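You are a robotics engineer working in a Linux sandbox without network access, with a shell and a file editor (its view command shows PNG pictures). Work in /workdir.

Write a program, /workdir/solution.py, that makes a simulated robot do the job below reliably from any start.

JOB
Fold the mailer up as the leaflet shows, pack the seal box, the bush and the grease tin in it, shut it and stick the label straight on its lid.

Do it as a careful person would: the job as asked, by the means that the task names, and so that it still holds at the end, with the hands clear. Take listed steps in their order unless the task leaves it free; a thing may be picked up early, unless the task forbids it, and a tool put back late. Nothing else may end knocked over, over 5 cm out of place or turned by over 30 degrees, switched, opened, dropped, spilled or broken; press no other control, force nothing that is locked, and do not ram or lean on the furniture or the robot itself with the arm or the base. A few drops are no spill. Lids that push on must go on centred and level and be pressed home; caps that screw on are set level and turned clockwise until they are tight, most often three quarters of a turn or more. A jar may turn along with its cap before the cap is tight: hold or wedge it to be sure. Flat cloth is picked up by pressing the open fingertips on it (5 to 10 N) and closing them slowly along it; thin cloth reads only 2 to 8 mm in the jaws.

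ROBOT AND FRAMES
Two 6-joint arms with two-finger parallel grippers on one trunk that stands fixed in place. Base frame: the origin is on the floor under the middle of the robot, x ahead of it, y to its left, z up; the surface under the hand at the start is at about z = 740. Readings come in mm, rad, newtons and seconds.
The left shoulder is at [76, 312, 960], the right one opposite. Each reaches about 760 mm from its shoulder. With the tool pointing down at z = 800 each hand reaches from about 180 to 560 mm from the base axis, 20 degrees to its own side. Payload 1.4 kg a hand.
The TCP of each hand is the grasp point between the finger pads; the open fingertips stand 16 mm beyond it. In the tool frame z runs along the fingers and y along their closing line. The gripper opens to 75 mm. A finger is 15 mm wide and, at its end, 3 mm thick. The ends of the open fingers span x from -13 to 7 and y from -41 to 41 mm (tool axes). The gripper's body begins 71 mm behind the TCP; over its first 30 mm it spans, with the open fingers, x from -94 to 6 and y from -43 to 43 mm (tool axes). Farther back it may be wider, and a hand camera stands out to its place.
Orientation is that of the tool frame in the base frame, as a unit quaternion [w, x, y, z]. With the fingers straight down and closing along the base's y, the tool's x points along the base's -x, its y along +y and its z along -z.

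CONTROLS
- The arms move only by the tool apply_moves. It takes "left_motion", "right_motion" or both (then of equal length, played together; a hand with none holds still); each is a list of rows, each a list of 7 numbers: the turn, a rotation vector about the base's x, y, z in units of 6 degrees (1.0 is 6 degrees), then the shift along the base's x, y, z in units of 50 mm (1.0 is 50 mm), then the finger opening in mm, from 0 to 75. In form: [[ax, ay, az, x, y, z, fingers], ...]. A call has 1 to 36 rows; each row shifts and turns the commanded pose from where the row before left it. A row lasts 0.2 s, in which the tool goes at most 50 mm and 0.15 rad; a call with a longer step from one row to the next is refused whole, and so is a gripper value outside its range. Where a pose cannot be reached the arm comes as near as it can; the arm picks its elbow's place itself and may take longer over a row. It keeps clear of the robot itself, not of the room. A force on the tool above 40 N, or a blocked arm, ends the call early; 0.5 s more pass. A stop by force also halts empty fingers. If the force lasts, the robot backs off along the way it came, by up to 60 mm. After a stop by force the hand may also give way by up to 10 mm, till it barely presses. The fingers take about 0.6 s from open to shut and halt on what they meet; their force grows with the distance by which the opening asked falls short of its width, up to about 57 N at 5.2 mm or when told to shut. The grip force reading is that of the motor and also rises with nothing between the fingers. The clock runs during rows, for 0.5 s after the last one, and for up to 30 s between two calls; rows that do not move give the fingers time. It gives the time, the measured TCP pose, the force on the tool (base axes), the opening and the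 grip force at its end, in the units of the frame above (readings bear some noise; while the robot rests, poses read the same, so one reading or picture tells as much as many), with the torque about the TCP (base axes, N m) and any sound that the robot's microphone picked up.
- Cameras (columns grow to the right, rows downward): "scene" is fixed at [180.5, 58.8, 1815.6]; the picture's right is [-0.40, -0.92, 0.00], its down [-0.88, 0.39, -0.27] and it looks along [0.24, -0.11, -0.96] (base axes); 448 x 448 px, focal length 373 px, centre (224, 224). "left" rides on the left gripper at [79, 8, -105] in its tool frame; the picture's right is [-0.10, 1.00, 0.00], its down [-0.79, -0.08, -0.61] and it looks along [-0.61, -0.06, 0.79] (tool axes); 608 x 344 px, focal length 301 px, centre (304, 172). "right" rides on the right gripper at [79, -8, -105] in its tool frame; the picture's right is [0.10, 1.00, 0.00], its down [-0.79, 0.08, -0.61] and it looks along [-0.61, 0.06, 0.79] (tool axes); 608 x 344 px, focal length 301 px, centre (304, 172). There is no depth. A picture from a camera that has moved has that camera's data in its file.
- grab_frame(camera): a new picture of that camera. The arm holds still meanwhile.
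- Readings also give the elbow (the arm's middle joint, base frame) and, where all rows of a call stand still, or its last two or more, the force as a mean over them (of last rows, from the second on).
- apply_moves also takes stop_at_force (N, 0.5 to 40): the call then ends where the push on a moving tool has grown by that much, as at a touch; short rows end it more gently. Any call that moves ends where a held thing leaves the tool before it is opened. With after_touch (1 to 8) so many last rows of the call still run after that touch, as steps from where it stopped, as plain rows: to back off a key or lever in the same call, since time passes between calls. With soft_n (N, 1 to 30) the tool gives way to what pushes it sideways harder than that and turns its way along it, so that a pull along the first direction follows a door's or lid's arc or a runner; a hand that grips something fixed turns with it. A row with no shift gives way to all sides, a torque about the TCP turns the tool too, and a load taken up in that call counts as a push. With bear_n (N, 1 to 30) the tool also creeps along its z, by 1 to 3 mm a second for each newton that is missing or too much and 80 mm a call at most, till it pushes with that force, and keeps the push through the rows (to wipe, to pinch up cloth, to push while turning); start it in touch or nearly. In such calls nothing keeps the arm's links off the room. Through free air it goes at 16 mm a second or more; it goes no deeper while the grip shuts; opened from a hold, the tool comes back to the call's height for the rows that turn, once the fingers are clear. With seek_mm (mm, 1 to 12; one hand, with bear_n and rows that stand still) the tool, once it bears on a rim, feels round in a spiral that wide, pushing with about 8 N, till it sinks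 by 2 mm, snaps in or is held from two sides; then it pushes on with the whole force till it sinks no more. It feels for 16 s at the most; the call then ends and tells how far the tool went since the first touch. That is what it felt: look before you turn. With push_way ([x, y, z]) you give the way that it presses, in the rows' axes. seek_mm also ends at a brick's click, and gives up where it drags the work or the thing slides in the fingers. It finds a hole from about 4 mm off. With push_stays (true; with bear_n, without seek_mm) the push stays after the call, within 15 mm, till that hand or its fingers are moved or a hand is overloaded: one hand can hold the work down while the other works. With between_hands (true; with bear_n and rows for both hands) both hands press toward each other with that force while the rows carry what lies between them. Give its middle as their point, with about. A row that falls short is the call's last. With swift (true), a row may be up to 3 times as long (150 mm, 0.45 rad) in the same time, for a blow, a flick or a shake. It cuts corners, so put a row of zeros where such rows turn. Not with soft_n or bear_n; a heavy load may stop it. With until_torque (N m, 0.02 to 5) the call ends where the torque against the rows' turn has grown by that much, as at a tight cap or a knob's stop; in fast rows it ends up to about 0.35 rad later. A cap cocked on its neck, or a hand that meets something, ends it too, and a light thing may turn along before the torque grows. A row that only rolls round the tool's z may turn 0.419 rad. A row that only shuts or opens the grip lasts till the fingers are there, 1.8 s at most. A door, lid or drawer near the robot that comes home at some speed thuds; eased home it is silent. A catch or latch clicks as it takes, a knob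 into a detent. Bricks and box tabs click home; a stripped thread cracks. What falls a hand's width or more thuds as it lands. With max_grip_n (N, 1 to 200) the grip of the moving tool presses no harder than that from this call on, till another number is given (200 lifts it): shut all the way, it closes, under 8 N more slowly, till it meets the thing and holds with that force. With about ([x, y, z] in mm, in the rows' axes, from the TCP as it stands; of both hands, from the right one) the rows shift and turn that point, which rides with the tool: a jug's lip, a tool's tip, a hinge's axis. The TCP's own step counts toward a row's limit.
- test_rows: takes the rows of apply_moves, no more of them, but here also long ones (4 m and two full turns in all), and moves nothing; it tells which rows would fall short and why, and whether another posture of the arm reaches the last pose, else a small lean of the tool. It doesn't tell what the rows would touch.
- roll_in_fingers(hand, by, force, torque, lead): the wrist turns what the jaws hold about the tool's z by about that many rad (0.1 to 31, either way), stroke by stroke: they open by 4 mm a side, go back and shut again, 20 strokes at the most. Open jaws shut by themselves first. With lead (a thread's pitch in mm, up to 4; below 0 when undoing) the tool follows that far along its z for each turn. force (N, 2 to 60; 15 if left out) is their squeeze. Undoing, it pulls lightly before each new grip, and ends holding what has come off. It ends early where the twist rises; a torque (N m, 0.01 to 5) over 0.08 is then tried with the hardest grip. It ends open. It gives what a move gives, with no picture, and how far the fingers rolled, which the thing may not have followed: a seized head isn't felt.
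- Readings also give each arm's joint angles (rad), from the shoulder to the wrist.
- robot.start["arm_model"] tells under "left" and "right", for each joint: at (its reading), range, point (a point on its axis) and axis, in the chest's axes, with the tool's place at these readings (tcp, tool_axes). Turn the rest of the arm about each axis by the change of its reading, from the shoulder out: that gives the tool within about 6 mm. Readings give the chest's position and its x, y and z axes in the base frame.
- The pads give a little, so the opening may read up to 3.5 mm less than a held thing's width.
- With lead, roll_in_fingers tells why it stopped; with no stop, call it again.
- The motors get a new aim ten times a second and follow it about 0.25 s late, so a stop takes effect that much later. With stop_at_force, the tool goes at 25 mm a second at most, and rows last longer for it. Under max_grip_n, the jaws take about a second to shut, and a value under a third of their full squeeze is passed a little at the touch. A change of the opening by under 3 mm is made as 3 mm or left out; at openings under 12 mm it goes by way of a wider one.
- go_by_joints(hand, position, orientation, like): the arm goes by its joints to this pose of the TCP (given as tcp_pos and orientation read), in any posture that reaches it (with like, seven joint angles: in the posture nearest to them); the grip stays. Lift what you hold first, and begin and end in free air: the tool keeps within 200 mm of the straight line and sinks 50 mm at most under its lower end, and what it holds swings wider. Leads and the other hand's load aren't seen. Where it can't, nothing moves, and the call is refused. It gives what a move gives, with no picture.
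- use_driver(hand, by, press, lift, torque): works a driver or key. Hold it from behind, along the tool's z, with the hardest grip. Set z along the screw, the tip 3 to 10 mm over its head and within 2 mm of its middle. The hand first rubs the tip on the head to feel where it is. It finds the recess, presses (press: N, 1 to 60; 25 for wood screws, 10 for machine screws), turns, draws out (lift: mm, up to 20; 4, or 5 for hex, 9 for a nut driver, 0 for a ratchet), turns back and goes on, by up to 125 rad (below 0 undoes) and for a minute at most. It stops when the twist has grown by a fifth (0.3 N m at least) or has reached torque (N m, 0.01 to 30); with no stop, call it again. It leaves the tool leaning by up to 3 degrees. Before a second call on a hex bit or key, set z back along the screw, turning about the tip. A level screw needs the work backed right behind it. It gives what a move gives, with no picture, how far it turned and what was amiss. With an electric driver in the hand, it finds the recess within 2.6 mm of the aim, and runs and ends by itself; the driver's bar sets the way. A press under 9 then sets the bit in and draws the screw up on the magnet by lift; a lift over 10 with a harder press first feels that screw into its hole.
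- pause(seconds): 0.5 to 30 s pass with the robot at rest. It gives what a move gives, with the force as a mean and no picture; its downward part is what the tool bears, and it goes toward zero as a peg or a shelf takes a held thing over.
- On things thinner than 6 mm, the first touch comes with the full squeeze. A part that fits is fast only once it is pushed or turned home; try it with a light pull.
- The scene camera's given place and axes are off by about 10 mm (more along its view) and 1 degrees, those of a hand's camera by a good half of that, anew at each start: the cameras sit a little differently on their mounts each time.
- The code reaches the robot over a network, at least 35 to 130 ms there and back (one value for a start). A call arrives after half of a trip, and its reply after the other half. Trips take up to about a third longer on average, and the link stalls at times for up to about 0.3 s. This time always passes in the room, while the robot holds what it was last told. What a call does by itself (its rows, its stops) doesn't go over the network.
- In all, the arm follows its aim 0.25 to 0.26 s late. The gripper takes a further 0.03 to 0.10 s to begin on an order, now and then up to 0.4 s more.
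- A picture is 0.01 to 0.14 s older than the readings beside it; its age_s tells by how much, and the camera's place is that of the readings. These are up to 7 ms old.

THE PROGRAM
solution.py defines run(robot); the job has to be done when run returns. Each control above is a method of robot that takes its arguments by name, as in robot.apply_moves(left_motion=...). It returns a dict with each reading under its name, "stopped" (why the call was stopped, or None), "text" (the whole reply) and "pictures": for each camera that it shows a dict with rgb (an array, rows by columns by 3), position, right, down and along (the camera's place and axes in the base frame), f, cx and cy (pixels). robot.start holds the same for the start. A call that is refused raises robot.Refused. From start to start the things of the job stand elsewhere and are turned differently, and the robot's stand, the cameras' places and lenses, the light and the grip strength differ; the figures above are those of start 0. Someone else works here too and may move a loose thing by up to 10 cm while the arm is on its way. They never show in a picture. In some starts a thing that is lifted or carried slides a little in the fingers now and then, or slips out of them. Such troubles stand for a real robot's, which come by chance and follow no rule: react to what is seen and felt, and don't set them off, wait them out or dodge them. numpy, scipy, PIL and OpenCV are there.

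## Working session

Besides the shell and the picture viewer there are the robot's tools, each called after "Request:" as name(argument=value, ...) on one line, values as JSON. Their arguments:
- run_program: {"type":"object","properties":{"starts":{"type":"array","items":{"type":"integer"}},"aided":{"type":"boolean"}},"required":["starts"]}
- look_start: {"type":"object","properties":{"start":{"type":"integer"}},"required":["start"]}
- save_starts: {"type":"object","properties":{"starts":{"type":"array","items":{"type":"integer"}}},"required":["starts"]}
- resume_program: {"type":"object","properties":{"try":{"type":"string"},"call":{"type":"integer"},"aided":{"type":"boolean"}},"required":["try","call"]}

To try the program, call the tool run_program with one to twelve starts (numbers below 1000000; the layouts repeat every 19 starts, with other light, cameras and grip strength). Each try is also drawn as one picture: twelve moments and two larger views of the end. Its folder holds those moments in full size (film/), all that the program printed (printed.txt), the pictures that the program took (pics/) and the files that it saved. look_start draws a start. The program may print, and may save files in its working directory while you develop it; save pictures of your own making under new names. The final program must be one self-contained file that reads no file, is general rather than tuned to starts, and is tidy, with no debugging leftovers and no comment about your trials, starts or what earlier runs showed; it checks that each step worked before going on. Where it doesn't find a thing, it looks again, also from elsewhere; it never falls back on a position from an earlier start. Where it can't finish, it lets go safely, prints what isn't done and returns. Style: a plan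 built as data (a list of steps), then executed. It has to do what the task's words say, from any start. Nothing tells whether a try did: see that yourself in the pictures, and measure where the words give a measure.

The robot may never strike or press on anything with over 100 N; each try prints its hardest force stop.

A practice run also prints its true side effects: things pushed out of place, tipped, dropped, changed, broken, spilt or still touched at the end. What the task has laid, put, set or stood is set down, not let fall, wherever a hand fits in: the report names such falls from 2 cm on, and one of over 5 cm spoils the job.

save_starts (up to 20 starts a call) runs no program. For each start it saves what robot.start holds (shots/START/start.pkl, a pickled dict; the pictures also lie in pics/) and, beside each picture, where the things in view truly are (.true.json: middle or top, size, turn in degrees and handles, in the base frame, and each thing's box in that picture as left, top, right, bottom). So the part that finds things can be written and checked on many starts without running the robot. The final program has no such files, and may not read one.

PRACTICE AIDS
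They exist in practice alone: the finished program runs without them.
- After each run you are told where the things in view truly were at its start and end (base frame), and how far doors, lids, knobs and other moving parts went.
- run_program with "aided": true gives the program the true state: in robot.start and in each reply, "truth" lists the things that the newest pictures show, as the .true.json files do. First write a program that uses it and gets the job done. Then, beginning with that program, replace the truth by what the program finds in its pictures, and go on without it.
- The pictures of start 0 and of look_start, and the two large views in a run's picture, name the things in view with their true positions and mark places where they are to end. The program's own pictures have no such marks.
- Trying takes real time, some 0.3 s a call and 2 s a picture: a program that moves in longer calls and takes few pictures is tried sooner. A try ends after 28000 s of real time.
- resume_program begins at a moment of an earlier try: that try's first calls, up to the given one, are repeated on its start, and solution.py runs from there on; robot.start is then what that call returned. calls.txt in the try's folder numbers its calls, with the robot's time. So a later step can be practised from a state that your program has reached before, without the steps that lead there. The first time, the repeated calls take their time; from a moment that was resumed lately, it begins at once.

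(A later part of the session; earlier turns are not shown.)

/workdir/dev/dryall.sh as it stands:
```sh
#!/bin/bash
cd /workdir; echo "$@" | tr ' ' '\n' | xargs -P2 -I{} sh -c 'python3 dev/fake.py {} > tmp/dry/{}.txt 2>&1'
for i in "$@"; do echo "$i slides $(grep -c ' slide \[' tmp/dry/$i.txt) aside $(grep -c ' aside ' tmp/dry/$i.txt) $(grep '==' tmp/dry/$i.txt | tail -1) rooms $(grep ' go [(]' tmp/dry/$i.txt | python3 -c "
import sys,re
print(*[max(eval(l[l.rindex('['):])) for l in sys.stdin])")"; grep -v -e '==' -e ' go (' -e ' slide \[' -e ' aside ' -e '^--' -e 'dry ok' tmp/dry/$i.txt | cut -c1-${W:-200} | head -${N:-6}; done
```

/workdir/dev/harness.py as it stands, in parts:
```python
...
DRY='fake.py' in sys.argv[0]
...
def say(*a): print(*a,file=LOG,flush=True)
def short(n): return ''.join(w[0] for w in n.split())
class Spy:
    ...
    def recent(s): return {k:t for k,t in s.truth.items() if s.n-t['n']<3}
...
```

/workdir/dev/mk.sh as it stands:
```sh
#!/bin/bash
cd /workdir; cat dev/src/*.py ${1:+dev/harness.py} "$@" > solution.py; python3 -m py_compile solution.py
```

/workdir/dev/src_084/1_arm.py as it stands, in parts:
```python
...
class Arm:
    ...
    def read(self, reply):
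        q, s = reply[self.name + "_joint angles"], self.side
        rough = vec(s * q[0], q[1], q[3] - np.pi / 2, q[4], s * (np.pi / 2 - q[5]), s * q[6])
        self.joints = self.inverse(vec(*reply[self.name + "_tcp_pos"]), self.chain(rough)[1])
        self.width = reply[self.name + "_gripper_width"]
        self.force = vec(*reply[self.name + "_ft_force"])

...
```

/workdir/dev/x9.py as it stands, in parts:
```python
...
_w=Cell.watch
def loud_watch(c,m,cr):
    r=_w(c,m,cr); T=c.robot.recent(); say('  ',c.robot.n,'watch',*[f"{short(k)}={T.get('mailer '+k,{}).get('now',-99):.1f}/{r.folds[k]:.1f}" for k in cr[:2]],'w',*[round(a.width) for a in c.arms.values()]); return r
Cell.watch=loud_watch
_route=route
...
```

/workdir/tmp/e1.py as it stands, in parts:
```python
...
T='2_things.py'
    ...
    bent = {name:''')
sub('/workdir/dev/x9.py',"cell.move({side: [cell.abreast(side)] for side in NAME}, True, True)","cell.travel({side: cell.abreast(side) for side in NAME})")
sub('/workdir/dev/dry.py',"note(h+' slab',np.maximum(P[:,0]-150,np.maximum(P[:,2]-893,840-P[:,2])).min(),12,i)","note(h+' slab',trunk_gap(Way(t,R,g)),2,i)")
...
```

```bash
cd /workdir; cat dev/src/4_fold.py
```

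```text
# ---------------------------------------------------------------- moves on the card

def landing(way, height=45):
    """Waypoints that come down on `way` from above and then exert its force."""
    return [raised(way, height), raised(way, 10), raised(way, 0, 6), way._replace(pace=6)]


def hold(cell, side, u, v, head=0, lean=30, grip=60, force=15):
    """Holds the card down on the table with two fingertips."""
    point = (u, v, CARD + 7 * abs(sind(lean)))
    cell.move({side: landing(cell.side(side).way(point, attitude(head, lean), grip, force=-UP * force), 60)})


def let_go(cell, *sides, height=60):
    cell.move({side: [raised(cell.arms[side].goal, 0), raised(cell.arms[side].goal, height)] for side in sides})


# Where an edge of the blank is pinched, the hand's heading there, and which finger is the outer one.
FRONT_EDGE, BACK_EDGE = ((50, -112.5), 3, 1), ((96, 110.3), -6, -1)


def bend_up(cell, side, edge, head, finger, tilt):
    """One finger pins the card behind a crease while the other, pressed on its edge, lifts that."""
    head += finger * (0, 3, -3)[len(cell.failures) % 3]
    arm, frame, axes = cell.arms[side], cell.side(side), attitude(head, 3, 2.5 * finger)
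    out, pinch = axes[:, 1] * finger, abs(edge[1]) - 61
    middle = vec(*edge, 2.4) + out * (3.5 - 37.5)
    cell.move({side: [raised(frame.way(middle, axes, 75), 60), raised(frame.way(middle, axes, 75), 24, 20)]}, still=1)
    frame = cell.aim(side)
    press = frame.way(middle, axes, 75, force=-25 * UP)
    press = press._replace(load=np.r_[press.load[:3], np.cross(frame.turn @ -out * 0.018, press.load[:3])])
    cell.move({side: landing(press)[1:]}, still=1, grip_force=15)
    cell.move({side: [press._replace(grip=pinch)]})
    pin = middle + UP - out * 35
    ways = [frame.way(pin, attitude(head, 3, -angle * finger), arm.width, -finger, -25 * UP, 9 if angle else 0.8)
            for angle in np.linspace(0, tilt, 5)]
    cell.move({side: [way._replace(grip=pinch) for way in ways]}, still=5)
    loose = ways[-1]._replace(grip=75, load=0.55 * ways[-1].load)
    clear = frame.way(pin + 14 * UP, attitude(head, 3, -0.8 * tilt * finger), 75, -finger, pace=15)
    cell.move({side: [loose] * 2 + [raised(loose, 0, 9), clear, raised(clear, 60)]}, grip_force=200)


def radial(angle):
    """The way out along the back wall at this angle, and the way in which it folds further."""
    return vec(0, cosd(angle), sind(angle)), vec(0, -sind(angle), cosd(angle))


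def lift_back_wall(cell, side, peak=108):
    """Raises the back wall and lid by a finger's pad, slid under a wing like a spatula."""
    frame, start = cell.side(side), cell.mailer.folds["back wall"]

    def spatula(angle, depth=28, drop=0, push=0):
        axes = rx(np.interp(angle, (45, 108), (0, 45))) @ attitude(-90, 12, -58)
        out, on = radial(angle)
        point = vec(129, 54, 1.5) + 112 * out - drop * on + depth * axes[:, 2]
        return frame.way(point, axes, 75, -1, on * push, 12)

    hold(cell, -side, 64, -22, lean=35, grip=40, force=18)
    entry = spatula(start, -25, 12)
    cell.move({side: [raised(entry, 50), entry, spatula(start, 25, 8)]})
    cell.move({side: [spatula(angle, min(56, 28 + 1.5 * (angle - start)), push=min(1.5, (angle - start) / 15))
                      for angle in np.linspace(start, peak, 12)]})
    cell.move({side: [spatula(angle, 56) for angle in np.linspace(peak, 45, 8)] + [spatula(45, -30, 12)]})
    cell.move({side: [frame.shifted(cell.arms[side].goal, 30, -60, 30)]})
    let_go(cell, -side)


def blend(angle, table):
    """The tool's attitude at this angle, from rows of angle, head, lean and tilt."""
    angles, *columns = zip(*table)
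    return attitude(*(np.interp(angle, angles, column) for column in columns))


def behind(point, inward, axes, gap=0):
    """Where the shut fingers' end is when it stands `gap` off the card's outer face at `point`."""
    return point - inward * (gap + CARD / 2 + np.abs(inward @ axes[:, :2]) @ (7, 3))


def sweep(cell, side, pusher, start, end, push, most, step=14):
    """Pushes a flap round, raising or easing the push by what the soft arm is behind or ahead."""
    angle, last, stalls = start, start, 0
    while stalls < 3:
        goal = min(end, max(last, angle + step))
        cell.move({side: [pusher(a, push=push) for a in np.linspace(last, goal, 3)[1:]]})
        way = pusher(goal, push=1)
        lag = (way.tip - cell.arms[side].pose()[0]) @ unit(way.load[:3]) + 0.4 * push
        angle = goal - lag / ((way.tip - pusher(goal - 1).tip) @ unit(way.load[:3]))
        if goal == end and lag < 2:
            break
        stalls += (goal < last + 2) * (1.5 if push == most else 0.5)
        last, push = goal, np.clip(push + 0.17 * lag, 0.3, most)
    return angle


def dwell(cell, side, seconds):
    cell.move({side: [cell.arms[side].goal]}, still=int(5 * seconds))


def ease_back(pusher, reached, rest, gap):
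    """Waypoints that follow a flap back to where it rests, and leave it."""
    return [pusher(angle) for angle in np.linspace(reached - 6, min(rest, reached - 6), 6)] + [pusher(min(rest, reached - 6), gap)]


def crease_back_wall(cell, side, peak=142):
    """Pushes the leaning back wall and lid over forward, so that they stand upright when let go."""
    frame, start = cell.side(side), cell.mailer.folds["back wall"]

    def pusher(angle, gap=0, push=0):
        axes = attitude(-90, np.interp(angle, (45, 85), (14, 0)), -50)
        out, on = radial(angle)
        if angle < 90:
            point = vec(129, 61 + 17 * cosd(angle), 1.5) + 135 * out + 84 * axes[:, 2]
        else:
            point = vec(65, 61, 1.5) + 81 * out - 2 * on
        return frame.way(point - gap * on, axes, 0, force=on * push, pace=14)

    hold(cell, -side, 178, 0, grip=75)
    entry = pusher(start, 14)
    outside = frame.shifted(entry, 95, -10, 10)
    cell.move({side: [frame.shifted(outside, 25, -110, 80), raised(outside, 20), outside, entry]})
    cell.move({side: [pusher(angle, push=(angle - 40) / 40) for angle in np.linspace(start, 110, 9)]})
    reached = sweep(cell, side, pusher, 110, peak, 2.5, 5)
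    dwell(cell, side, 14)
    ways = ease_back(pusher, reached, 70, 14)
    cell.move({side: ways + [frame.shifted(ways[-1], 110, 0, 30)]})
    let_go(cell, -side)


def crease_front_wall(cell, side, peak=128, tilt=27):
    """Scoops up the front wall's raised edge with a pad and pushes the wall over, so that it stands when let go."""
    frame, start = cell.side(side), cell.mailer.folds["front wall"]
    bite = np.clip((58.5 * sind(start) - 4) / cosd(tilt), 3, 12)

    def pusher(angle, gap=0, push=0):
        axes = attitude(0, np.interp(angle, (40, 110), (26, 40)), tilt)
        edge, inward = frame.spot("front wall", 40, -112.5, {"front wall": angle})
        edge, out = edge - inward * CARD / 2, vec(0, -cosd(angle), sind(angle))
        slant, depth = max(0, 90 - tilt - angle), np.interp(angle, (15, 35, 63, 100), (bite, bite - 2, bite + 2, 14))
        point = edge + depth * rx(tilt) @ -UP + gap * axes[:, 1] if slant else edge - depth * out - gap * inward
        return frame.way(point * (1, 1, 0) + UP * max(point[2], 4), axes, 30, 1,
                         push * (inward - out * 0.6 * np.tan(np.radians(slant))), 12)

    hold(cell, -side, 28, 25, -8, 40, 36, 19)
    cell.move({side: [raised(pusher(start, 12), 70), raised(pusher(start, 12), 18, 20)]}, still=1)
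    frame = cell.aim(side)
    cell.move({side: [pusher(start, 12)._replace(pace=6), pusher(start)._replace(pace=6), pusher(start, push=3.5)]})
    reached = sweep(cell, side, pusher, start, peak, 3.5, 7)
    dwell(cell, side, 14)
    ways = ease_back(pusher, reached, 72, 10)
    cell.move({side: ways + [raised(ways[-1], 60)]})
    let_go(cell, -side)


EAR_SWEEPS = {"back": (1, [(0, -78, 5, -50), (50, -105, 12, -50), (100, -118, 28, -50), (125, -120, 30, -40), (170, -108, 30, -22)]),
              "front": (-1, [(50, 30, 40, 30), (85, 15, 46, 8), (170, 15, 46, 0)])}


def crease_ear(cell, side, end, peak=170):
    """Pushes an ear round until it nearly lies against its wall, so that it stays square when let go."""
    frame, (sign, attitudes) = cell.side(side), EAR_SWEEPS[end]
    ear, wall = end + " ear", end + " wall"
    start = frame.folds[ear]

    def pusher(angle, gap=0, push=0):
        axes = blend(angle, attitudes)
        standing = np.interp(angle, (start, start + 25, 100, 170), (frame.folds[wall], 83, 83, 62))
        point, inward = frame.spot(ear, 123, 77 * sign, {ear: angle, wall: standing})
        return frame.way(behind(point, inward, axes, gap), axes, 0, force=inward * push, pace=14)

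    hold(cell, -side, 30, 0, 0, 38, 44, 20)
    entry = pusher(start, 12)
    outside = frame.shifted(entry, 32, 0, 5)
    cell.move({side: [frame.shifted(outside, 25, -15 - 15 * sign, 70), outside, entry]})
    reached = sweep(cell, side, pusher, start, peak, 1.2, 4, 22)
    dwell(cell, side, 3)
    ways = ease_back(pusher, reached, 90, 10)
    cell.move({side: ways + [frame.shifted(ways[-1], 25, -10 - 10 * sign, 60)]})
    let_go(cell, -side)


def wall_grasp(frame, wall, grip=0, tilt=0, back=0, push=0):
    """The pose that holds the front wall at this angle, with the mailer tipped back by `tilt`."""
    hinge, axes = vec(0, 54, 0), rx(90 - wall - tilt) @ attitude(0, 33)
    point = hinge + rx(-tilt) @ (frame.spot("front wall", 40, -88, {"front wall": wall})[0] - hinge)
    return frame.way(point - back * axes[:, 2], axes, grip, force=-UP * push, pace=40 if back else 12)


def take_front_wall(cell, side):
    frame = cell.side(side)
    wall = frame.folds["front wall"]
    cell.move({side: [wall_grasp(frame, wall, 46, back=60), wall_grasp(frame, wall, 46)]})
    cell.move({side: [wall_grasp(frame, wall)]}, still=5, grip_force=15)


def hold_front_wall(cell, side):
    take_front_wall(cell, side)
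    cell.move({side: [wall_grasp(cell.side(side), 87, push=14)]})


def free_front_wall(cell, side):
    frame = cell.side(side)
    cell.move({side: [wall_grasp(frame, 87, 46)] * 4 + [wall_grasp(frame, 87, 46, back=70)]}, grip_force=200)


def press_ears(cell, side, force=18):
    """Stands the front and back walls upright: the fingers' sloping edges press on two ears and draw them in.

    Both cameras then watch the walls while the hand rolls toward the one that lags. They must stay a little
    short of square, or the side wall's top comes to rest on them.
    """
    arm, frame, walls = cell.arms[side], cell.side(side), ["front wall", "back wall"]

    def presser(angles, push=0):
        starts = [frame.folds[wall] for wall in walls]
        first, now = (np.array([frame.spot(wall.replace("wall", "ear"), 126, 100.8 * sign, {wall: angle})[0]
                                for wall, sign, angle in zip(walls, (-1, 1), pair)]) for pair in (starts, angles))
        grip = now[1, 1] - now[0, 1] - max(4, first[1, 1] - first[0, 1] - 75)
        roll = np.degrees(np.arctan2(now[1, 2] - now[0, 2], now[1, 1] - now[0, 1] + 6))
        return frame.way(now.mean(0) + (-13, 0, 5), rx(roll) @ attitude(180, -46), max(grip, 13), force=-UP * push, pace=6)

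    above = presser([frame.folds[wall] for wall in walls])
    cell.travel({side: raised(above, 70)})
    cell.move({side: [raised(above, 25, 20)]}, free=True, still=1)
    frame = cell.aim(side, walls)
    start, told = vec(*(frame.folds[wall] for wall in walls)), vec(84.5, 84.5)
    cell.move({side: [raised(presser(start), 8, 6)]}, free=True)
    cell.move({side: [presser(start)] + [presser(angles, force) for angles in np.linspace(start, told, 8)]})
    if arm.shortfall()[2] > 18:
        raise Trouble("the fingers have missed the ears")
    folds = {name: angle for name, angle in cell.mailer.folds.items() if name.endswith(("ear", "lid"))} | dict(zip(walls, told))
    for _ in range(5):
        folds = {name: angle for name, angle in cell.watch(folds).items() if name in folds}
        seen = vec(*(folds[wall] for wall in walls))
        if 85 < seen.min() and seen.max() < 88.5:
            break
        told += np.clip(87 - seen, -5, 6)
        cell.move({side: [presser(told, force)]}, still=1)


ROLL_ATTITUDES = [(20, -90, 10, -55), (90, -90, 20, -42), (135, -90, 28, -25), (180, -90, 28, -8), (240, -90, 28, 0)]
UNLATCHED = {"outer wall": 52, "wall top": 42, "inner wall": 62}


def side_pusher(frame):
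    """The angle of a side wall's far end, and the poses in which a finger leads it up and over the ears."""
    outer = frame.folds["outer wall"]
    start = outer + frame.folds["wall top"] + frame.folds["inner wall"]

    def pusher(angle, gap=0, push=0):
        axes = blend(angle, ROLL_ATTITUDES)
        up = np.interp(angle, (start, max(start + 93 - outer, 125)), (outer, 92))
        folds = {"outer wall": up, "wall top": (angle - up) / 2, "inner wall": (angle - up) / 2}
        point, inward = frame.spot("inner wall", np.interp(angle, (50, 100), (212.4, 195)), -6, folds)
        point = (point - inward * (CARD / 2 + gap) + axes[:, 2] * np.interp(angle, (45, 100), (14, 0))
                 - axes[:, 1] * np.interp(angle, (45, 135, 200), (5, 3, 0)))
        point[2] = max(point[2] + np.interp(angle, (135, 180), (0, 3)), 3)
        return frame.way(point, axes, np.interp(angle, (110, 175, 200, 235, 270), (0, 70, 70, 33, 10)), 1, inward * push, 14)

    return max(start, 8), pusher


def clear_wing(cell, side):
    """Pushes a lid wing back, out of the way of the side wall."""
    frame = cell.side(side)
    edge = frame.spot("lid wing", 129, 178, {"back wall": 90})[0]
    near, far = (frame.way((118, v, 116), attitude(-90, 25, -50), 0, pace=15) for v in (edge[1] - 32, 72))
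    cell.move({side: [frame.shifted(near, 30, -10, 25, pace=40), near, far, far, frame.shifted(near, 60, 0, 15)]})


def raise_side(cell, side, peak=125):
    """Half raises a side wall: one hand tips the mailer back so that a finger of the other gets under it."""
    frame, holder = cell.side(side), cell.side(-side)
    start, pusher = side_pusher(frame)
    entry, wall = pusher(start), frame.folds["front wall"]
    outside = frame.shifted(entry, 32, 0, 0)
    cell.clicked = False
    take_front_wall(cell, -side)
    if cell.mailer.walled:
        cell.move({-side: [wall_grasp(holder, wall, push=8)]})
        clear_wing(cell, side)
    cell.move({side: [raised(outside, 70), raised(outside, 15)]})
    cell.move({-side: [wall_grasp(holder, wall, tilt=tilt) for tilt in (8, 16)]})
    cell.move({side: [frame.pushing(way, 0, 0, -1.5) for way in (outside, entry)]})
    cell.move({-side: [wall_grasp(holder, wall, tilt=8), raised(wall_grasp(holder, wall), -5, 8), wall_grasp(holder, 87, push=14)]})
    reached = sweep(cell, side, pusher, start, peak, 1, 4, 20)
    dwell(cell, side, 3)
    ways = ease_back(pusher, reached, 55, 15)
    cell.move({side: ways + [raised(ways[-1], 50)]})
    free_front_wall(cell, -side)


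def astride(frame, height, grip, push=0, pace=8):
    return frame.way((87 - max(0, grip / 2 - 5), -6, height), attitude(-90, 28), grip, force=-UP * push, pace=pace)


def roll_side(cell, side):
    """Rolls a side wall, half raised or sprung back from an earlier try, over the ears, and latches it."""
    frame, first = cell.side(side), -side not in cell.mailer.walled
    start, pusher = side_pusher(frame)
    (press_ears if first else hold_front_wall)(cell, -side)
    if first and side not in cell.mailer.walled:
        clear_wing(cell, side)
    if side in cell.mailer.walled:
        over = frame.shifted(astride(frame, 40, 44), 12, 0, 0, pace=12)
        cell.move({side: [raised(over, 60), over]})
    elif frame.folds["wall top"] + frame.folds["inner wall"] > 85:
        ways = [frame.way((91, -6, height), attitude(-90, 28, tilt), grip, -1, (-2.5, 0, -push), 9)
                for height, tilt, grip, push in ((44, -32, 66, 0), (38, 0, 45, 2), (27, 0, 30, 2))]
        cell.move({side: [frame.shifted(ways[0], 48, 0, 50), frame.shifted(ways[0], 48, 0, 0), *ways]})
    else:
        cell.move({side: [raised(pusher(start, 14), 40), pusher(start, 14)]})
        sweep(cell, side, pusher, start, 215, 1, 4, 20)
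        cell.move({side: [pusher(225, push=2), pusher(238, push=1.5)]})
    cell.mailer = cell.mailer.changed(folds={f"{NAME[side]} {name}": angle for name, angle in UNLATCHED.items()})
    latch_side(cell, side, frame, ((14, 45), (32, 22), (30, 14)))
    (let_go if first else free_front_wall)(cell, -side)
    latch_side(cell, side, frame, ((16, 45), (32, 22), (30, 14), (26, 30)))
    let_go(cell, side, height=70)


def latch_side(cell, side, frame, grips):
    """Squeezes the inner wall's tabs across the floor and pushes them down, at these heights and forces till they click."""
    way = partial(astride, frame)
    for height, force in grips:
        if cell.clicked:
            break
        cell.move({side: [way(height, 28, 5 * (height < 20)), way(height, 28)]})
        cell.move({side: [way(height, 0)]}, still=5, grip_force=force)
        if 32 < cell.arms[side].width < 64:
            raise Trouble("the inner wall has not gone over the ears")
        if not cell.clicked:
            cell.move({side: [way(height, 0, min(25, 1.5 * force))] * 5 + [way(height, 0)]})
        cell.move({side: [way(height, 22)]}, still=2, grip_force=200)
```

```bash
cd /workdir; cat dev/src/5_lid.py; cat dev/fake.py
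```

```text
# ---------------------------------------------------------------- the lid

def follow(cell, side, ways, most, grip_force=None):
    """Takes a hand through these poses against the card's spring, adding up to `most` of what force it lacks."""
    extra = np.zeros(3)
    for way in ways:
        cell.move({side: [way._replace(load=way.load + np.r_[extra, 0, 0, 0])]}, grip_force=grip_force)
        extra = extra + 0.8 * cell.arms[side].lacking_force()
        extra *= min(1, most / (norm(extra) + 1e-9))


def withdrawn(way, distance, grip=None):
    return Way(way.tip - distance * way.axes[:, 2], way.axes, way.grip if grip is None else grip, pace=30)


def anchor_grasp(frame, lean):
    return frame.way((87, -16, 44), attitude(-90, lean), 38, pace=15)


def anchor(cell, side, force=16, lean=50):
    """Grips a side wall and presses it on the table. Returns the waypoints that leave it."""
    frame = cell.side(side)
    grasp = anchor_grasp(frame, lean)
    above = frame.shifted(grasp, 0, -20, 55)
    cell.travel({side: above})
    cell.move({side: [grasp]})
    cell.move({side: [grasp._replace(grip=0)]}, still=5, grip_force=25)
    cell.move({side: [grasp._replace(grip=0, load=np.r_[-force * UP, 0, 0, 0])]})
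    return [grasp._replace(grip=0)] + [grasp] * 3 + [above]


def turn_over(cell, side, grasp, start, peak):
    """Grips a flap and turns it about its crease; `grasp` gives the hand's pose for an angle. Returns its rest."""
    rest = 0.5 * peak + 9
    cell.travel({side: withdrawn(grasp(start), 60, 50)})
    cell.move({side: [grasp(start)._replace(grip=50)]})
    cell.move({side: [grasp(start)]}, still=5, grip_force=30)
    follow(cell, side, [grasp(angle) for angle in np.linspace(start, peak, 6)[[1, 2, 3, 4, 5, 5]]], 3)
    dwell(cell, side, 5)
    cell.move({side: [grasp(angle) for angle in np.linspace(peak - 10, rest, 3)]})
    cell.move({side: [grasp(rest)._replace(grip=40)] * 3 + [withdrawn(grasp(rest), 65, 40)]}, grip_force=200)
    return rest


def pincher(frame, flap, u, v, axes, angle, lid=None, gap=0, push=0, slack=0):
    """The pose in which one fingertip holds a flap of the lid at this angle while the other finger backs the lid."""
    folds, across = {flap: angle, "lid": frame.folds["lid"] if lid is None else lid}, -axes[:, 1]
    point, inward = frame.spot(flap, u, v, folds)
    point = point - inward * (gap + CARD / 2 + 7 * abs(inward @ axes[:, 0]) + 3 * max(0, -inward @ across))
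    corner, lid_inward = frame.spot("lid", min(u, 80), min(v, 218.3), folds)
    grip = max((corner - point) @ across,
               ((corner - point) @ lid_inward - 7 * abs(lid_inward @ axes[:, 0])) / (across @ lid_inward))
    grip += CARD / 2 + gap / 2 + slack
    return frame.way(point, axes, np.clip(grip, 14, 75), 1, push * (inward - (inward @ across) * across), 10)


def crease_wing(cell, side, peak=158, v=176, lean=58):
    frame = cell.side(side)
    start = frame.folds["lid wing"]

    def grasp(angle):
        point = frame.spot("lid wing", 106, 180, {"lid wing": angle})[0]
        return frame.way(point, rx(frame.folds["back wall"] + frame.folds["lid"] - 90) @ rz(-angle) @ attitude(0, 48), 0, pace=18)

    def way(angle, **options):
        return pincher(frame, "lid wing", 115, v, attitude(0, lean), angle,
                       slack=np.interp(angle, (85, 115), (10, 0)), **options)

    leave = anchor(cell, -side)
    if start < 55:
        start = turn_over(cell, side, grasp, start, 112)
    entry, clear = way(start, gap=14), way(85, gap=10)
    cell.travel({side: withdrawn(entry, 30)})
    cell.move({side: [entry]})
    follow(cell, side, [way(angle, push=1.2) for angle in np.linspace(start + 10, peak, 6)], 5, 16)
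    dwell(cell, side, 5)
    cell.move({side: [way(angle) for angle in np.linspace(peak - 8, 85, 5)] + [clear, withdrawn(clear, 40)]},
              grip_force=200)
    cell.move({-side: leave}, grip_force=200)


def crease_tuck(cell, side, peak=120):
    """Bends the tuck flap forward as far as the wrist goes, leaning the lid back to add to it."""
    frame = cell.side(side)
    start, upright = frame.folds["tuck flap"], 90 - frame.folds["back wall"]

    def grasp(angle):
        lid = np.interp(angle, (start, 60, peak), (frame.folds["lid"], upright - 5, upright - 47))
        point = frame.spot("tuck flap", 5, 247, {"tuck flap": angle, "lid": lid})[0]
        return frame.way(point, rx(angle + lid - upright) @ attitude(0, 44), 0, pace=18)

    leave = anchor(cell, -side)
    turn_over(cell, side, grasp, start, peak)
    cell.move({-side: leave}, grip_force=200)


def lead_lid(cell, side, bend=128):
    """Pinches the tuck flap against the lid and leads it in behind the front wall. Returns the mailer's side as seen."""
    frame = cell.side(side)
    upright = 90 - frame.folds["back wall"]

    def way(lid, tuck=bend, **options):
        roll = max(min(lid - upright - 31, 38), np.interp(tuck, (70, 115), (-4, -23)))
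        return pincher(frame, "tuck flap", 20, 255, rx(roll) @ attitude(0, 53), tuck, lid,
                       slack=np.interp(tuck, (103, 123), (22, 0)), **options)

    def closing(first):
        yield from map(way, np.linspace(first, 76, 8)[1:])
        for angle in 76, 81, 85:
            yield way(angle)
            if cell.watch({"lid": 66, "tuck flap": bend}, {"lid": (15, 85), "tuck flap": (100, 145)})["lid"] > 65:
                return
        cell.move({side: [way(45), way(first), way(first, 80, gap=12)]}, grip_force=200)
        raise Trouble("the lid sticks half way")

    leave = anchor(cell, -side) if frame.folds["lid"] < 20 else [cell.arms[-side].goal]
    cell.travel({side: withdrawn(way(frame.folds["lid"], frame.folds["tuck flap"], gap=18), 45)}, still=1)
    frame = cell.aim(side, ["lid", "tuck flap"])
    lid, start = frame.folds["lid"], min(frame.folds["tuck flap"], 99)
    pinched = max(upright + 5, lid - 10)
    cell.move({side: [way(lid, start, gap=12)]})
    follow(cell, side, [way(np.interp(tuck, (start, 100, bend), (lid, min(lid + 12, pinched), pinched)), tuck,
                            push=1 + 0.06 * (min(tuck, 110) - start)) for tuck in np.linspace(start + 8, bend, 7)], 3, 25)
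    cell.move({side: [way(pinched)]})
    cell.move({-side: leave}, grip_force=200)
    cell.travel({-side: cell.abreast(-side)})
    follow(cell, side, closing(pinched), 4, 25)
    return frame


def shut_lid(cell, side):
    """Leads the tuck flap in, unless it is in already, and presses the lid home."""
    tucked = cell.mailer.folds["lid"] > 72
    frame = cell.side(side) if tucked else lead_lid(cell, side)

    def presser(lid, grip, push, roll=6):
        point, inward = frame.spot("lid", 20, 180, {"lid": lid})
        return frame.way(point - 5.5 * inward, rx(roll) @ attitude(0, 53), grip, -1, push * inward, 6)

    if tucked:
        cell.travel({side: raised(presser(76, 62, 0), 30)})
    else:
        cell.move({side: [presser(73, 44, 3, 22), presser(76, 62, 3.5)]}, grip_force=200)
    cell.move({side: [presser(82, 62, 4), presser(91, 62, 6), presser(92, 62, 12)]}, still=15)
    let_go(cell, side)
"""dry run of solution.py against an ideal robot: reach, row limits, clearances"""
import sys,json
exec(compile(open('/workdir/solution.py').read(),'solution.py','exec'))
from scipy.spatial.transform import Rotation as Rot
class Refused(Exception): pass
class Fake:
    Refused=Refused
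    def __init__(s,i):
        s.start=pickle.load(open(f'/workdir/shots/{i}/start.pkl','rb')); s.tr={}; s.i=i
        for c in('left','right','scene'):
            for t in json.load(open(f'/workdir/shots/{i}/pics/000_{c}.true.json'))['things']: s.tr[t['name']]=t
        s.k={g:Arm(g,s.start) for g in NAME}; s.p={g:a.sent for g,a in s.k.items()}; s.w={g:75 for g in NAME}; s.t=0
    def adopt(s,c): s.p={g:a.sent for g,a in c.arms.items()}
    def rep(s):
        r=dict(s.start); r['text']=''; r['truth']=[]; r['stopped']=None; r['t']=s.t
        for g,(p,R) in s.p.items():
            a=s.k[g].inverse(p,R); h=NAME[g]; r[h+'_tcp_pos']=p; r[h+'_joint angles']=[g*a[0],a[1],0,a[2]+np.pi/2,a[3],np.pi/2-g*a[4],g*a[5]]; r[h+'_gripper_width']=s.w[g]
        return r
    mg=200
    def apply_moves(s,**k):
        s.mg=k.get('max_grip_n',s.mg)
        for g,h in NAME.items():
            for r in k.get(h+'_motion',[]):
                r=np.array(r); assert norm(r[3:6])<=1 and norm(r[:3])*6<=8.59 and 0<=r[6]<=75,r
                s.p[g]=(s.p[g][0]+r[3:6]*50,rotation(r[:3]*6)@s.p[g][1]); s.w[g]=max(r[6],70 if s.mg==15 else 0)
        s.t+=.5+.2*max(len(v) for n,v in k.items() if 'motion' in n); return s.rep()
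    def pause(s,**k): return s.rep()
    def grab_frame(s,camera): return dict(pictures=s.start['pictures'],truth=[])
os.makedirs('/tmp/fake',exist_ok=True); os.chdir('/tmp/fake')
if os.path.exists('/workdir/dev/dry.py'): exec(open('/workdir/dev/dry.py').read())
for i in (eval(sys.argv[1]) if not sys.argv[1].isdigit() else [int(sys.argv[1])]):
    FAKE=Fake(i); print('--',i); run(FAKE)
print('dry ok')
```

```bash
cd /workdir; python3 - <<'E'
s=open('dev/x9.py').read()
a=s.index('def loud_watch'); b=s.index('Cell.watch=loud_watch')
s=s[:a]+'''def loud_watch(c,f,rg=None):
    if DRY: return dict.fromkeys(f,87)
    r=_w(c,f,rg); T=c.robot.recent(); say('  ',c.robot.n,'watch',*[f"{short(k)}={T.get('mailer '+k,{}).get('now',-99):.1f}/{r[k]:.1f}" for k in (rg or('front wall','back wall'))],'w',*[round(a.width) for a in c.arms.values()]); return r
'''+s[b:]
open('dev/x9.py','w').write(s)
E
cat dev/dry.py; dev/mk.sh dev/x9.py; time OMP_NUM_THREADS=1 FAST=1 N=4 dev/dryall.sh 6 4
```

```text
def search_place(m,*a):
    t=FAKE.tr['mailer']; return Mailer((*t['centre'][:2],t['yaw']))
def locate_camera(m,v): return np.eye(6)
def locate_fingers(a,v): return np.zeros((0,3)),np.zeros((0,2)),np.zeros((0,2))
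from scipy.spatial import ConvexHull
def _inside(parts,P,m=0):
    d=np.full(len(P),1e9)
    for part in parts:
        E=ConvexHull(part).equations; d=np.minimum(d,(P@E[:,:3].T+E[:,3]).max(1))
    return d
def _dense(parts): return np.concatenate([(p[:,None]+(p-p[:,None])*k).reshape(-1,3) for p in parts for k in(0,.25,.5)])
def tube(a,b,r):
    d=unit(b-a); x=unit(np.cross(d,(.3,.5,.8))); y=np.cross(d,x); return np.array([e+r*(x*cosd(k)+y*sind(k)) for e in(a,b) for k in range(0,360,60)])
def links(arm,q):
    _,R,P,D=arm.chain(q); o=D[4]*np.sign(D[4]@(P[4]-P[2])+1e-9) if 0 else D[4]
    return [tube(P[4]-30*o,P[4]+88*o,32),tube(P[3],P[4],36),tube(P[2]+(P[3]-P[2])*.2,P[3],36)]
_mv=_move
def _move(cell,paths,by_joints=False,*a,**k):
    import inspect
    who=[f for f in inspect.stack() if f.function not in('_move','traced','<module>')][:2]; who='/'.join(f'{f.function}:{f.lineno}' for f in who)
    S={s:cell.arms[s].sample(w,by_joints) for s,w in paths.items()}; n=max(map(len,S.values())); surf=cell.mailer.surface(6); lab=RASTER[::6,::6][RASTER[::6,::6]>=0]; names=list(PANELS); out={}
    def note(k,v,lim,i):
        if v<lim and v<out.get(k,(1e9,))[0]: out[k]=(round(float(v),2 if 'joint' in k else None),f'{i+1}/{n}')
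    for i in range(n):
        H={}
        for s,a_ in cell.arms.items():
            q,g,_=S[s][min(i,len(S[s])-1)] if s in S else (a_.aim,a_.goal.grip,0); t,R=a_.pose(q); H[s]=[p@R.T+t for p in hand_parts(g)]+links(a_,q)
            if s not in S: continue
            h=NAME[s][0]; m=np.minimum(q-JOINT_RANGE[:,0],JOINT_RANGE[:,1]-q); note(f'{h} joint{m.argmin()}',m.min(),.06,i); P=_dense(H[s])
            note(h+' table',P[:,2].min()-TABLE,-1.5,i); note(h+' slab',trunk_gap(Way(t,R,g)),2,i)
            for tag,parts,lim in(('finger',H[s][:4],-1),('body',H[s][4:],6)):
                d=_inside(parts,surf); note(f'{h} {tag} {short(names[lab[d.argmin()]])}',d.min(),lim,i)
        PN=['f+t','f+r','f-t','f-r','body','wrist','cam','motor','link','fore']
        d=[(_inside([p],_dense(H[-g])).min(),NAME[g][0]+PN[k]) for g in NAME for k,p in enumerate(H[g])]; note('hands '+min(d)[1],min(d)[0],15,i)
    if out: print('  ',who,out)
    _mv(cell,paths,by_joints,*a,**k)
def _cg(cell,side,name): cell.arms[side].width=PARTS[name].width-1; return True
Cell.grips=_cg
def _pl(k): t=FAKE.tr[k]; return vec(*t['centre'][:2],t['yaw'])
def spot_label(v,*a): return _pl('label')
def spot_part(k,v,*a):
    c=CELL[0]
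    return _pl(k) if c.table is None else c.parts.get(k,c.mailer.place)
def refine(m,*a,**k): return m
def fit_label(*a): return np.zeros(3),1
def fit_errors(*a): return 0
def _tinit(s,views,loose,label):
    import glob
    s.shape=np.array([150,280,60]); solid=np.zeros(s.shape,bool); p=_pl('label'); e,f=ROOM[FAKE.i%19]; s.edge=vec(0,e); my=_pl('mailer')[1]
    for zone in TRUNK_ZONES: solid[tuple(slice(low, high + 1) for low, high in s.cells(zone))] = True
    solid[s.cells(block(np.arange(-62,63,3),np.arange(-25,100,3),np.arange(0,76,5))@rz(p[2]).T+(*p[:2],TABLE))]=True
    solid[s.cells(feeder_points(p,-45))]=True; X,Y,Z=np.indices(s.shape)*5; solid|=(Z<np.maximum(77,1.5*(X+100-f)))&(X+100>f)&(abs(Y-700-my)<260)
    s.gaps=(distance_transform_edt(~solid)*5).clip(0,99).astype('u1')
Table.__init__=_tinit
ROOM=pickle.load(open('/workdir/dev/room.pkl','rb'))
def area_inside(*a): return 9999
Cell.watch=Rehearsal.watch
_sf=Arm.shortfall
Arm.shortfall=lambda a:_sf(a)*(norm(a.goal.load[:3])<15)
6 slides 6 aside 5 == call 548 t=1049 stick the label on ok rooms 46 31 39 29 29 26 41 29 40 25 32 41 27 52 95 95 80 31 45 31 29 42
4 slides 4 aside 1 == call 481 t=931 stick the label on ok rooms 41 40 17 26 25 62 32 37 21 22 46 31 53 61 62 86 58 31 21 40 24 28
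real	0m41.232s
user	1m3.629s
sys	0m3.476s
```

```bash
cd /workdir; cat dev/src/2_things.py | sed -n 95,180p; grep -n -i "body\|leant" runs/084_start{6,4,9,13}/{printed,calls}.txt runs/084_start*/log.txt 2>/dev/null | cut -c1-260 | head -20; ls runs/084_start6
```

```text
        red, _, blue = np.median(view.rgb[bare], 0) if bare.any() else (0, 0, 255)
        return (view.rgb.min(2) > min(1.35 * blue, 240),
                (view.rgb[..., 0] < 0.7 * red) & ~bare & (view.blueness[1] != 1), bare)

    plans = np.array([[from_above(view, mask, FEEDER_HEIGHT)[::4, ::4] for mask in masks(view)] for view in views])
    shares, found = np.nansum(plans, 0) / (np.isfinite(plans).sum(0) + 0.2), []
    for turn in range(-145, -34, 5):
        u, v = np.moveaxis((np.indices((81, 81)).T - 40) * 4 @ rz(turn)[:2, :2], 2, 0)
        label = (abs(u) < 35) & (abs(v) < 45)
        zones = label, (abs(u) < 55) & (abs(v - 38) < 55) & ~label, abs(np.hypot(u, v - 30) - 115) < 10
        merit = np.prod([cv2.filter2D(share, -1, zone / zone.sum()) for share, zone in zip(shares, zones)], 0)
        _, best, _, spot = cv2.minMaxLoc(merit)
        found.append((best, *(MAP_CORNER + 4 * vec(*spot)), turn))
    merit, *place = max(found)
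    return vec(*place) if merit > 0.1 else None


def fit_label(view, middle, axes):
    """By how much (x, y, turn) the label is seen off this pose, and the share of its outline that bears it out."""
    white = np.where(view.hidden, np.nan, cv2.morphologyEx(view.rgb.min(2), cv2.MORPH_CLOSE, disc(7)))
    half = vec(*LABEL_SIZE[::-1], 0) / 2
    normals = np.repeat([(1, 0, 0), (0, 1, 0), (-1, 0, 0), (0, -1, 0)], 16, 0)
    tangents = np.cross(UP, normals)
    rim = (normals + tangents * np.tile(np.linspace(-0.85, 0.85, 16), 4)[:, None]) * half
    paper = np.nanpercentile(np.r_[sample(white, view.project(middle + 0.6 * rim @ axes.T)), 100], 80)
    x = np.zeros(3)

    def project(points, x):
        return view.project(middle + (*x[:2], 0) + points @ (rz(x[2]) @ axes).T)

    for reach in (24, 12, 6, 3):
        pixels, across = outward(lambda points: project(points, x), rim, tangents, normals)
        found, drop = find_edges(white, white > 0.85 * paper, pixels, across, reach)
        good = np.nan_to_num(drop) > 0.2
        x = least_squares(lambda x: np.r_[((project(rim, x) - found) * across).sum(1)[good], x * 0.05],
                          x, loss="cauchy", f_scale=reach / 4).x
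    return x, good.mean()


def feeder_points(label, front):
    """Points that fill the feeder under a label at this place, from this far along the label on."""
    points = block(np.arange(-58, 59, 3), np.arange(front, 95, 3), np.arange(FEEDER_HEIGHT, 40, -5))
    return points @ rz(label[2]).T + (*label[:2], TABLE)


class Table:
    """What is fixed about the work: the table's front edge, all that stands on it, and the robot's trunk."""

    GRID = 5

    def __init__(self, views, loose, label):
        """Maps where the views show no bare wood, but for the `loose` points, which belong to the job's things."""
        plans = np.array([from_above(view, wood(view), 0) for view in views])
        bare = opened(np.nansum(plans, 0) > 0.5, 15) > 0
        covered = np.zeros(bare.shape, np.uint8)
        for point in (loose - MAP_CORNER).astype(int).tolist():
            cv2.circle(covered, point, 22, 1, cv2.FILLED)
        lines = np.arange(250, MAP_SIZE[1] - 250)
        first = bare[lines].argmax(1)
        edge = (np.c_[first, lines] + MAP_CORNER)[bare[lines, first] & (covered[lines, first] == 0)]
        self.edge = least_squares(lambda line: np.polyval(line, edge[:, 1]) - edge[:, 0], (0, np.median(edge[:, 0])),
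                                  loss="cauchy", f_scale=5).x
        inward = self.behind_edge(np.indices(MAP_SIZE).T + MAP_CORNER)
        taken = opened(np.isfinite(plans).any(0) & ~bare & (covered == 0) & (inward > 10), 25)
        depth = cv2.distanceTransform(taken, cv2.DIST_L2, 5)[::self.GRID, ::self.GRID].T
        heights = np.arange(0, 300, self.GRID)
        solid = heights < np.maximum(1.5 * depth, (depth > 0) * (FEEDER_HEIGHT + 2))[..., None]
        self.shape = np.array(solid.shape)
        for zone in TRUNK_ZONES:
            solid[tuple(slice(low, high + 1) for low, high in self.cells(zone))] = True
        solid[self.cells(feeder_points(label, -LABEL_SIZE[0] / 2))] = True
        self.gaps = (distance_transform_edt(~solid) * self.GRID).clip(0, 99).astype(np.uint8)

    def cells(self, points):
        cells = ((points - (*MAP_CORNER, TABLE)) / self.GRID + 0.5).clip(0, self.shape - 1).astype(int)
        return tuple(np.moveaxis(cells, -1, 0))

    def gap(self, points):
        """How far the nearest of these points stays from all that is fixed."""
        return self.gaps[self.cells(points)].min(-1).astype(float)

    def behind_edge(self, points):
        return points[..., 0] - np.polyval(self.edge, points[..., 1])


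runs/084_start13/log.txt:21:  !! 167 ['the left forearm leant on something, up to 8 N']
runs/084_start4/log.txt:93:  !! 657 ["right hand out of reach, approached as far as the arm can: row 8 (row 8: the arm would meet the robot's body; short by 3.0 mm and 0.0 rad)", 'the right forearm leant on something, up to 5 N']
runs/084_start4/log.txt:96:  !! 658 ['the right forearm leant on something, up to 5 N']
runs/084_start4/log.txt:97:  !! 659 ["right hand out of reach, approached as far as the arm can: row 1 (row 1: the arm would meet the robot's body; short by 15.0 mm and 0.0 rad)", 'the right forearm leant on something, up to 5 N']
runs/084_start4/log.txt:99:  !! 660 ['the right forearm leant on something, up to 5 N']
runs/084_start4/log.txt:100:  !! 661 ['the right forearm leant on something, up to 5 N']
runs/084_start4/log.txt:102:  !! 662 ['the right forearm leant on something, up to 5 N']
runs/084_start6/log.txt:129:  !! 858 ["right hand out of reach, approached as far as the arm can: row 3 (row 3: the arm would meet the robot's body; short by 9.0 mm and 0.0 rad)"]
runs/084_start6/log.txt:134:  !! 879 ["right hand out of reach, approached as far as the arm can: row 3 (row 3: the arm would meet the robot's body; short by 8.0 mm and 0.0 rad)"]
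runs/084_start6/log.txt:139:  !! 900 ["right hand out of reach, approached as far as the arm can: row 3 (row 3: the arm would meet the robot's body; short by 10.0 mm and 0.0 rad)"]
runs/084_start6/log.txt:147:  !! 972 ["right hand out of reach, approached as far as the arm can: row 3 (row 3: the arm would meet the robot's body; short by 7.0 mm and 0.0 rad)"]
runs/084_start6/log.txt:152:  !! 991 ["right hand out of reach, approached as far as the arm can: row 3 (row 3: the arm would meet the robot's body; short by 7.0 mm and 0.0 rad)"]
runs/084_start6/log.txt:157:  !! 1010 ["right hand out of reach, approached as far as the arm can: row 3 (row 3: the arm would meet the robot's body; short by 10.0 mm and 0.0 rad)"]
runs/084_start9/log.txt:46:  !! 273 ['the left forearm leant on something, up to 4 N']
runs/084_start9/log.txt:47:  !! 274 ['the left forearm leant on something, up to 5 N']
runs/084_start9/log.txt:48:  !! 275 ['the left forearm leant on something, up to 5 N']
runs/084_start9/log.txt:49:  !! 276 ['the left forearm leant on something, up to 4 N']
calls.txt
film
film.png
log.txt
pics
printed.txt
solution.py
st
trace.txt
v
```

```bash
cd /workdir; cat dev/tc.sh; dev/tc.sh 084 4 655 662 | cut -c1-330; dev/tc.sh 084 6 856 859| cut -c1-330; dev/tc.sh 084 9 272 274| cut -c1-330; dev/tc.sh 084 13 166 167| cut -c1-330; sed -n '/class Spy/,/^def save/p' dev/harness.py | head -60 | cut -c1-260
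```

```text
#!/bin/bash
# tc.sh run start from to
awk -v a=$3 -v b=$4 '$1>=a && $1<=b' /workdir/runs/$(printf %03d $1)_start$2/trace.txt | sed -E 's/<[a-z_<>]+:[0-9]+//; s/ cmd 0 0 0//' | grep -E "${G:-.}"
class Spy:
    def __init__(s,robot,n=0): s.robot=robot; s.n=n; s.start=robot.start; s.Refused=robot.Refused; s.truth={}; s.last=robot.start
    def recent(s): return {k:t for k,t in s.truth.items() if s.n-t['n']<3}
    def __getattr__(s,k):
        def f(**kw):
            r=getattr(s.robot,k)(**kw); s.n+=1
            s.fresh={t['name']:dict(t,n=s.n) for t in r.get('truth') or []}; s.truth.update(s.fresh)
            if k!='grab_frame': s.last=r
            ex=[l for l in r.get('text','').split('\n') if l and not l.startswith(('left_','right_','t:','chest','left joints allow','right joints allow','stops so far'))]
            if ex and k!='grab_frame': say('  !!',s.n,str(ex)[:230])
            return r
        return f
_view,_scene=Cell.view,Cell.scene_view
def keep(cell,v,tag):
    if os.path.exists('.link'):
        os.makedirs('v',exist_ok=True); n=cell.robot.n
        pickle.dump(dict(v=dict(v.__dict__,rgb=None,hidden=np.packbits(v.hidden)),tag=tag,m=(cell.mailer.place,cell.mailer.folds),truth=cell.robot.fresh),open(f'v/{n:03d}.pkl','wb')); cv2.imwrite(f'v/{n:03d}_{tag}.png',v.rgb[...,::-1])
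    return v
Cell.view=lambda c,s:keep(c,_view(c,s),NAME[s]); Cell.scene_view=lambda c:keep(c,_scene(c),'scene')
def freeze(o):
    if isinstance(o,Way): return ('Way',tuple(o))
    if type(o).__name__ in('Arm','Mailer','Table','View','Needs'): return ('obj',type(o).__name__,freeze(o.__dict__))
    if isinstance(o,dict): return {k:freeze(v) for k,v in o.items()}
    if isinstance(o,(list,tuple)): return ('seq',[freeze(v) for v in o])
    return o
def thaw(o):
    if isinstance(o,tuple):
        if o[0]=='Way': return Way(*o[1])
        if o[0]=='seq': return [thaw(v) for v in o[1]]
        x=object.__new__(globals()[o[1]]); x.__dict__.update(thaw(o[2])); return x
    return {k:thaw(v) for k,v in o.items()} if isinstance(o,dict) else o
def save(cell,tag=''):dev/tc.sh: line 3: printf: 084: invalid octal number
awk: fatal: cannot open file `/workdir/runs/000_start4/trace.txt' for reading: No such file or directory
dev/tc.sh: line 3: printf: 084: invalid octal number
awk: fatal: cannot open file `/workdir/runs/000_start6/trace.txt' for reading: No such file or directory
dev/tc.sh: line 3: printf: 084: invalid octal number
awk: fatal: cannot open file `/workdir/runs/000_start9/trace.txt' for reading: No such file or directory
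dev/tc.sh: line 3: printf: 084: invalid octal number
awk: fatal: cannot open file `/workdir/runs/000_start13/trace.txt' for reading: No such file or directory
```

```bash
cd /workdir; dev/tc.sh 84 4 655 662 | cut -c1-330; dev/tc.sh 84 6 856 859| cut -c1-330; dev/tc.sh 84 9 271 274| cut -c1-330; dev/tc.sh 84 13 166 167| cut -c1-330; grep -n -A14 'def traced(' dev/harness.py | cut -c1-330
```

```text
655 lay_label:16 R at 22 -35 65 err 0 0 0 F 0 0 -1 w 0 g 26
656 lay_label:17 L at 17 19 63 err -3 -3 1 cmd 0 0 -7 F -1 1 -9 w 24 g 0
657 lay_label:21 R at 22 -42 76 err 2 13 -46 F 1 -1 0 w 16 g 0
657 lay_label:21 l at 18 19 63 err -2 -3 1 cmd 0 0 -7 F 0 -1 -9 w 24 g 0
658 back_off:14 R at 22 -41 81 err 0 0 5 F 0 -2 0 w 34 g 0
658 back_off:14 l at 18 19 63 err -2 -3 1 cmd 0 0 -7 F 1 1 -10 w 24 g 0
659 back_off:14 R at 22 -41 81 err 6 44 -49 F 0 -1 0 w 34 g 0
659 back_off:14 l at 18 19 63 err -2 -3 1 cmd 0 0 -7 F 0 0 -10 w 24 g 0
660 back_off:14 L at 17 15 65 err 0 -4 3 F 1 0 -1 w 42 g 0
661 back_off:14 L at -7 17 145 err -2 -2 -2 F -1 -1 1 w 42 g 0
662 travel:2 R at 143 -98 212 err -3 -5 -3 F -1 0 1 w 73 g 0
662 travel:2 L at -157 -83 215 err -3 -2 0 F 0 0 0 w 75 g 0
856 travel:2 R at 379 -286 125 err 0 1 0 F 2 0 0 w 26 g 0
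857 take_label:7 R at 381 -288 81 err 0 1 0 F 1 0 0 w 26 g 0
858 take_label:8 R at 373 -277 77 err 6 -8 2 F -1 2 0 w 26 g 0
859 back_off:14 R at 373 -277 77 err 0 0 1 F 0 0 1 w 44 g 0
271 hold:3 L at -32 -6 -1 err -2 -6 -8 cmd 0 0 -20 F 2 0 -24 w 44 g 0
272 crease_ear:15 R at 122 82 18 err -1 2 1 F -2 1 0 w 0 g 40
272 crease_ear:15 l at -32 -5 0 err -2 -5 -7 cmd 0 0 -20 F 1 0 -23 w 44 g 0
273 sweep:5 R at 122 51 23 err -2 0 -2 cmd 0 -1 0 F 0 -2 1 w 0 g 40
273 sweep:5 l at -32 -5 0 err -2 -5 -7 cmd 0 0 -20 F 2 0 -21 w 44 g 0
274 sweep:5 R at 118 42 27 err 0 4 1 cmd -1 -1 0 F 0 -2 1 w 0 g 40
274 sweep:5 l at -32 -5 0 err -2 -5 -7 cmd 0 0 -20 F 0 1 -21 w 44 g 0
166 slide_by_pressing:31 R at 138 -16 2 err -2 -1 -1 cmd 0 0 -8 F 0 -2 -12 w 40 g 0
166 slide_by_pressing:31 L at -143 -14 3 err -3 1 0 cmd 0 0 -8 F -1 0 -14 w 40 g 0
167 slide_by_pressing:33 R at 151 -14 2 err -4 1 -1 cmd 3 0 -8 F 5 0 -9 w 40 g 1
167 slide_by_pressing:33 L at -133 8 5 err -13 -22 1 cmd 1 3 -8 F 3 7 -10 w 39 g 0
72:def traced(cell,paths,*a,**k):
73-    if DRY and os.environ.get('FAST'): return _plain(cell,paths,*a,**k)
74-    if DRY: return _move(cell,paths,*a,**k)
75-    if TRACE[0] and len(paths)==1 and len(list(paths.values())[0])>8:
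76-        (s,w),=paths.items(); return stepwise(cell,s,w,TRACE[0])
77-    _move(cell,paths,*a,**k)
78-    if TRACE[0]:
79-        for s in paths:
80-            if cell.arms[s].goal.load.any():
81-                show(cell,s)
82-                if SNAP[0]: cell.view(s)
83-Cell.move=traced
84-
85-_aim=Cell.aim
86-def loud_aim(cell,side,*a):
```

```bash
cd /workdir; sed -n 86,104p runs/084_start4/log.txt | cut -c1-200; ls runs/084_start4/st | tr '\n' ' '; sed -n 124,131p runs/084_start6/log.txt | cut -c1-200;  sed -n 42,46p runs/084_start9/log.txt | cut -c1-200; sed -n 17,23p runs/084_start13/log.txt | cut -c1-200; sed -n '657,658p' runs/084_start4/calls.txt | cut -c1-400
```

```text
== call 605 t=1164 fold the tuck flap in ok
   606 go (-1,) [-24, 23]
   aim l [-2.7 -4.1 -1.8] 0.5
   640 at [457  32 -74] err [-2.3 -1.5 -0.6] share 0.91 fw=89/89 bw=91/92 l=91/90 tf=88/86 rlw=91/72 llw=89/70 BAD
== call 640 t=1228 shut the lid ok
   641 go () [43]
   644 detour r 1 stick_label 0.2
  !! 657 ["right hand out of reach, approached as far as the arm can: row 8 (row 8: the arm would meet the robot's body; short by 3.0 mm and 0.0 rad)", 'the right forearm leant on something, up to 5 N
   raised in ['play:1018', 'move:986', 'lay_label:1993', 'stick_label:2012']
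stick the label on: an arm fell short
  !! 658 ['the right forearm leant on something, up to 5 N']
  !! 659 ["right hand out of reach, approached as far as the arm can: row 1 (row 1: the arm would meet the robot's body; short by 15.0 mm and 0.0 rad)", 'the right forearm leant on something, up to 5 
   raised in ['play:1018', 'move:986', 'back_off:2306', 'recovering:2316']
  !! 660 ['the right forearm leant on something, up to 5 N']
  !! 661 ['the right forearm leant on something, up to 5 N']
   661 detour r 1 look 0.3
  !! 662 ['the right forearm leant on something, up to 5 N']
== call 671 t=1304 stick the label on ok
107.pkl 121.pkl 135.pkl 164.pkl 202.pkl 223.pkl 244.pkl 276.pkl 299.pkl 349.pkl 378.pkl 424.pkl 444.pkl 464.pkl 49.pkl 496.pkl 531.pkl 580.pkl 605.pkl 640.pkl 671.pkl 74.pkl 88.pkl    817 go (-1,) [-14, 34]
   aim l [-6.2 -2.4 -2.3] -0.3
   851 at [462  48 -71] err [-3.4  0.1  0.3] share 0.89 l=91/86 tf=88/87 
== call 851 t=1575 shut the lid ok
   852 go () [46]
  !! 858 ["right hand out of reach, approached as far as the arm can: row 3 (row 3: the arm would meet the robot's body; short by 9.0 mm and 0.0 rad)"]
   raised in ['play:1018', 'move:986', 'take_label:1946', 'stick_label:2008']
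stick the label on: an arm fell short
   aim l [-1.1  2.7  0.3] 0.1
   269 at [447 165 -97] err [-0.3  1.5  0.3] share 0.91 fw=-99/77 
== call 269 t=526 crease the front wall ok
   270 go (1,) [39]
  !! 273 ['the left forearm leant on something, up to 4 N']
   145 go (-1,) [14, -4]
   163 at [343 192 -78] err [ 0.3  0.6 -0. ] share 0.97 bw=-99/82 
== call 163 t=320 crease the back wall ok
   163 slide [338. 203. -76.] [ 426.  155. -108.]
  !! 167 ['the left forearm leant on something, up to 8 N']
   173 detour l 1 look 0.3
   180 at [ 405  159 -100] err [-1.1  0.9  0.2] share 0.93 bw=65/64 
657 1278.8 s apply_moves
658 1280.5 s apply_moves
```

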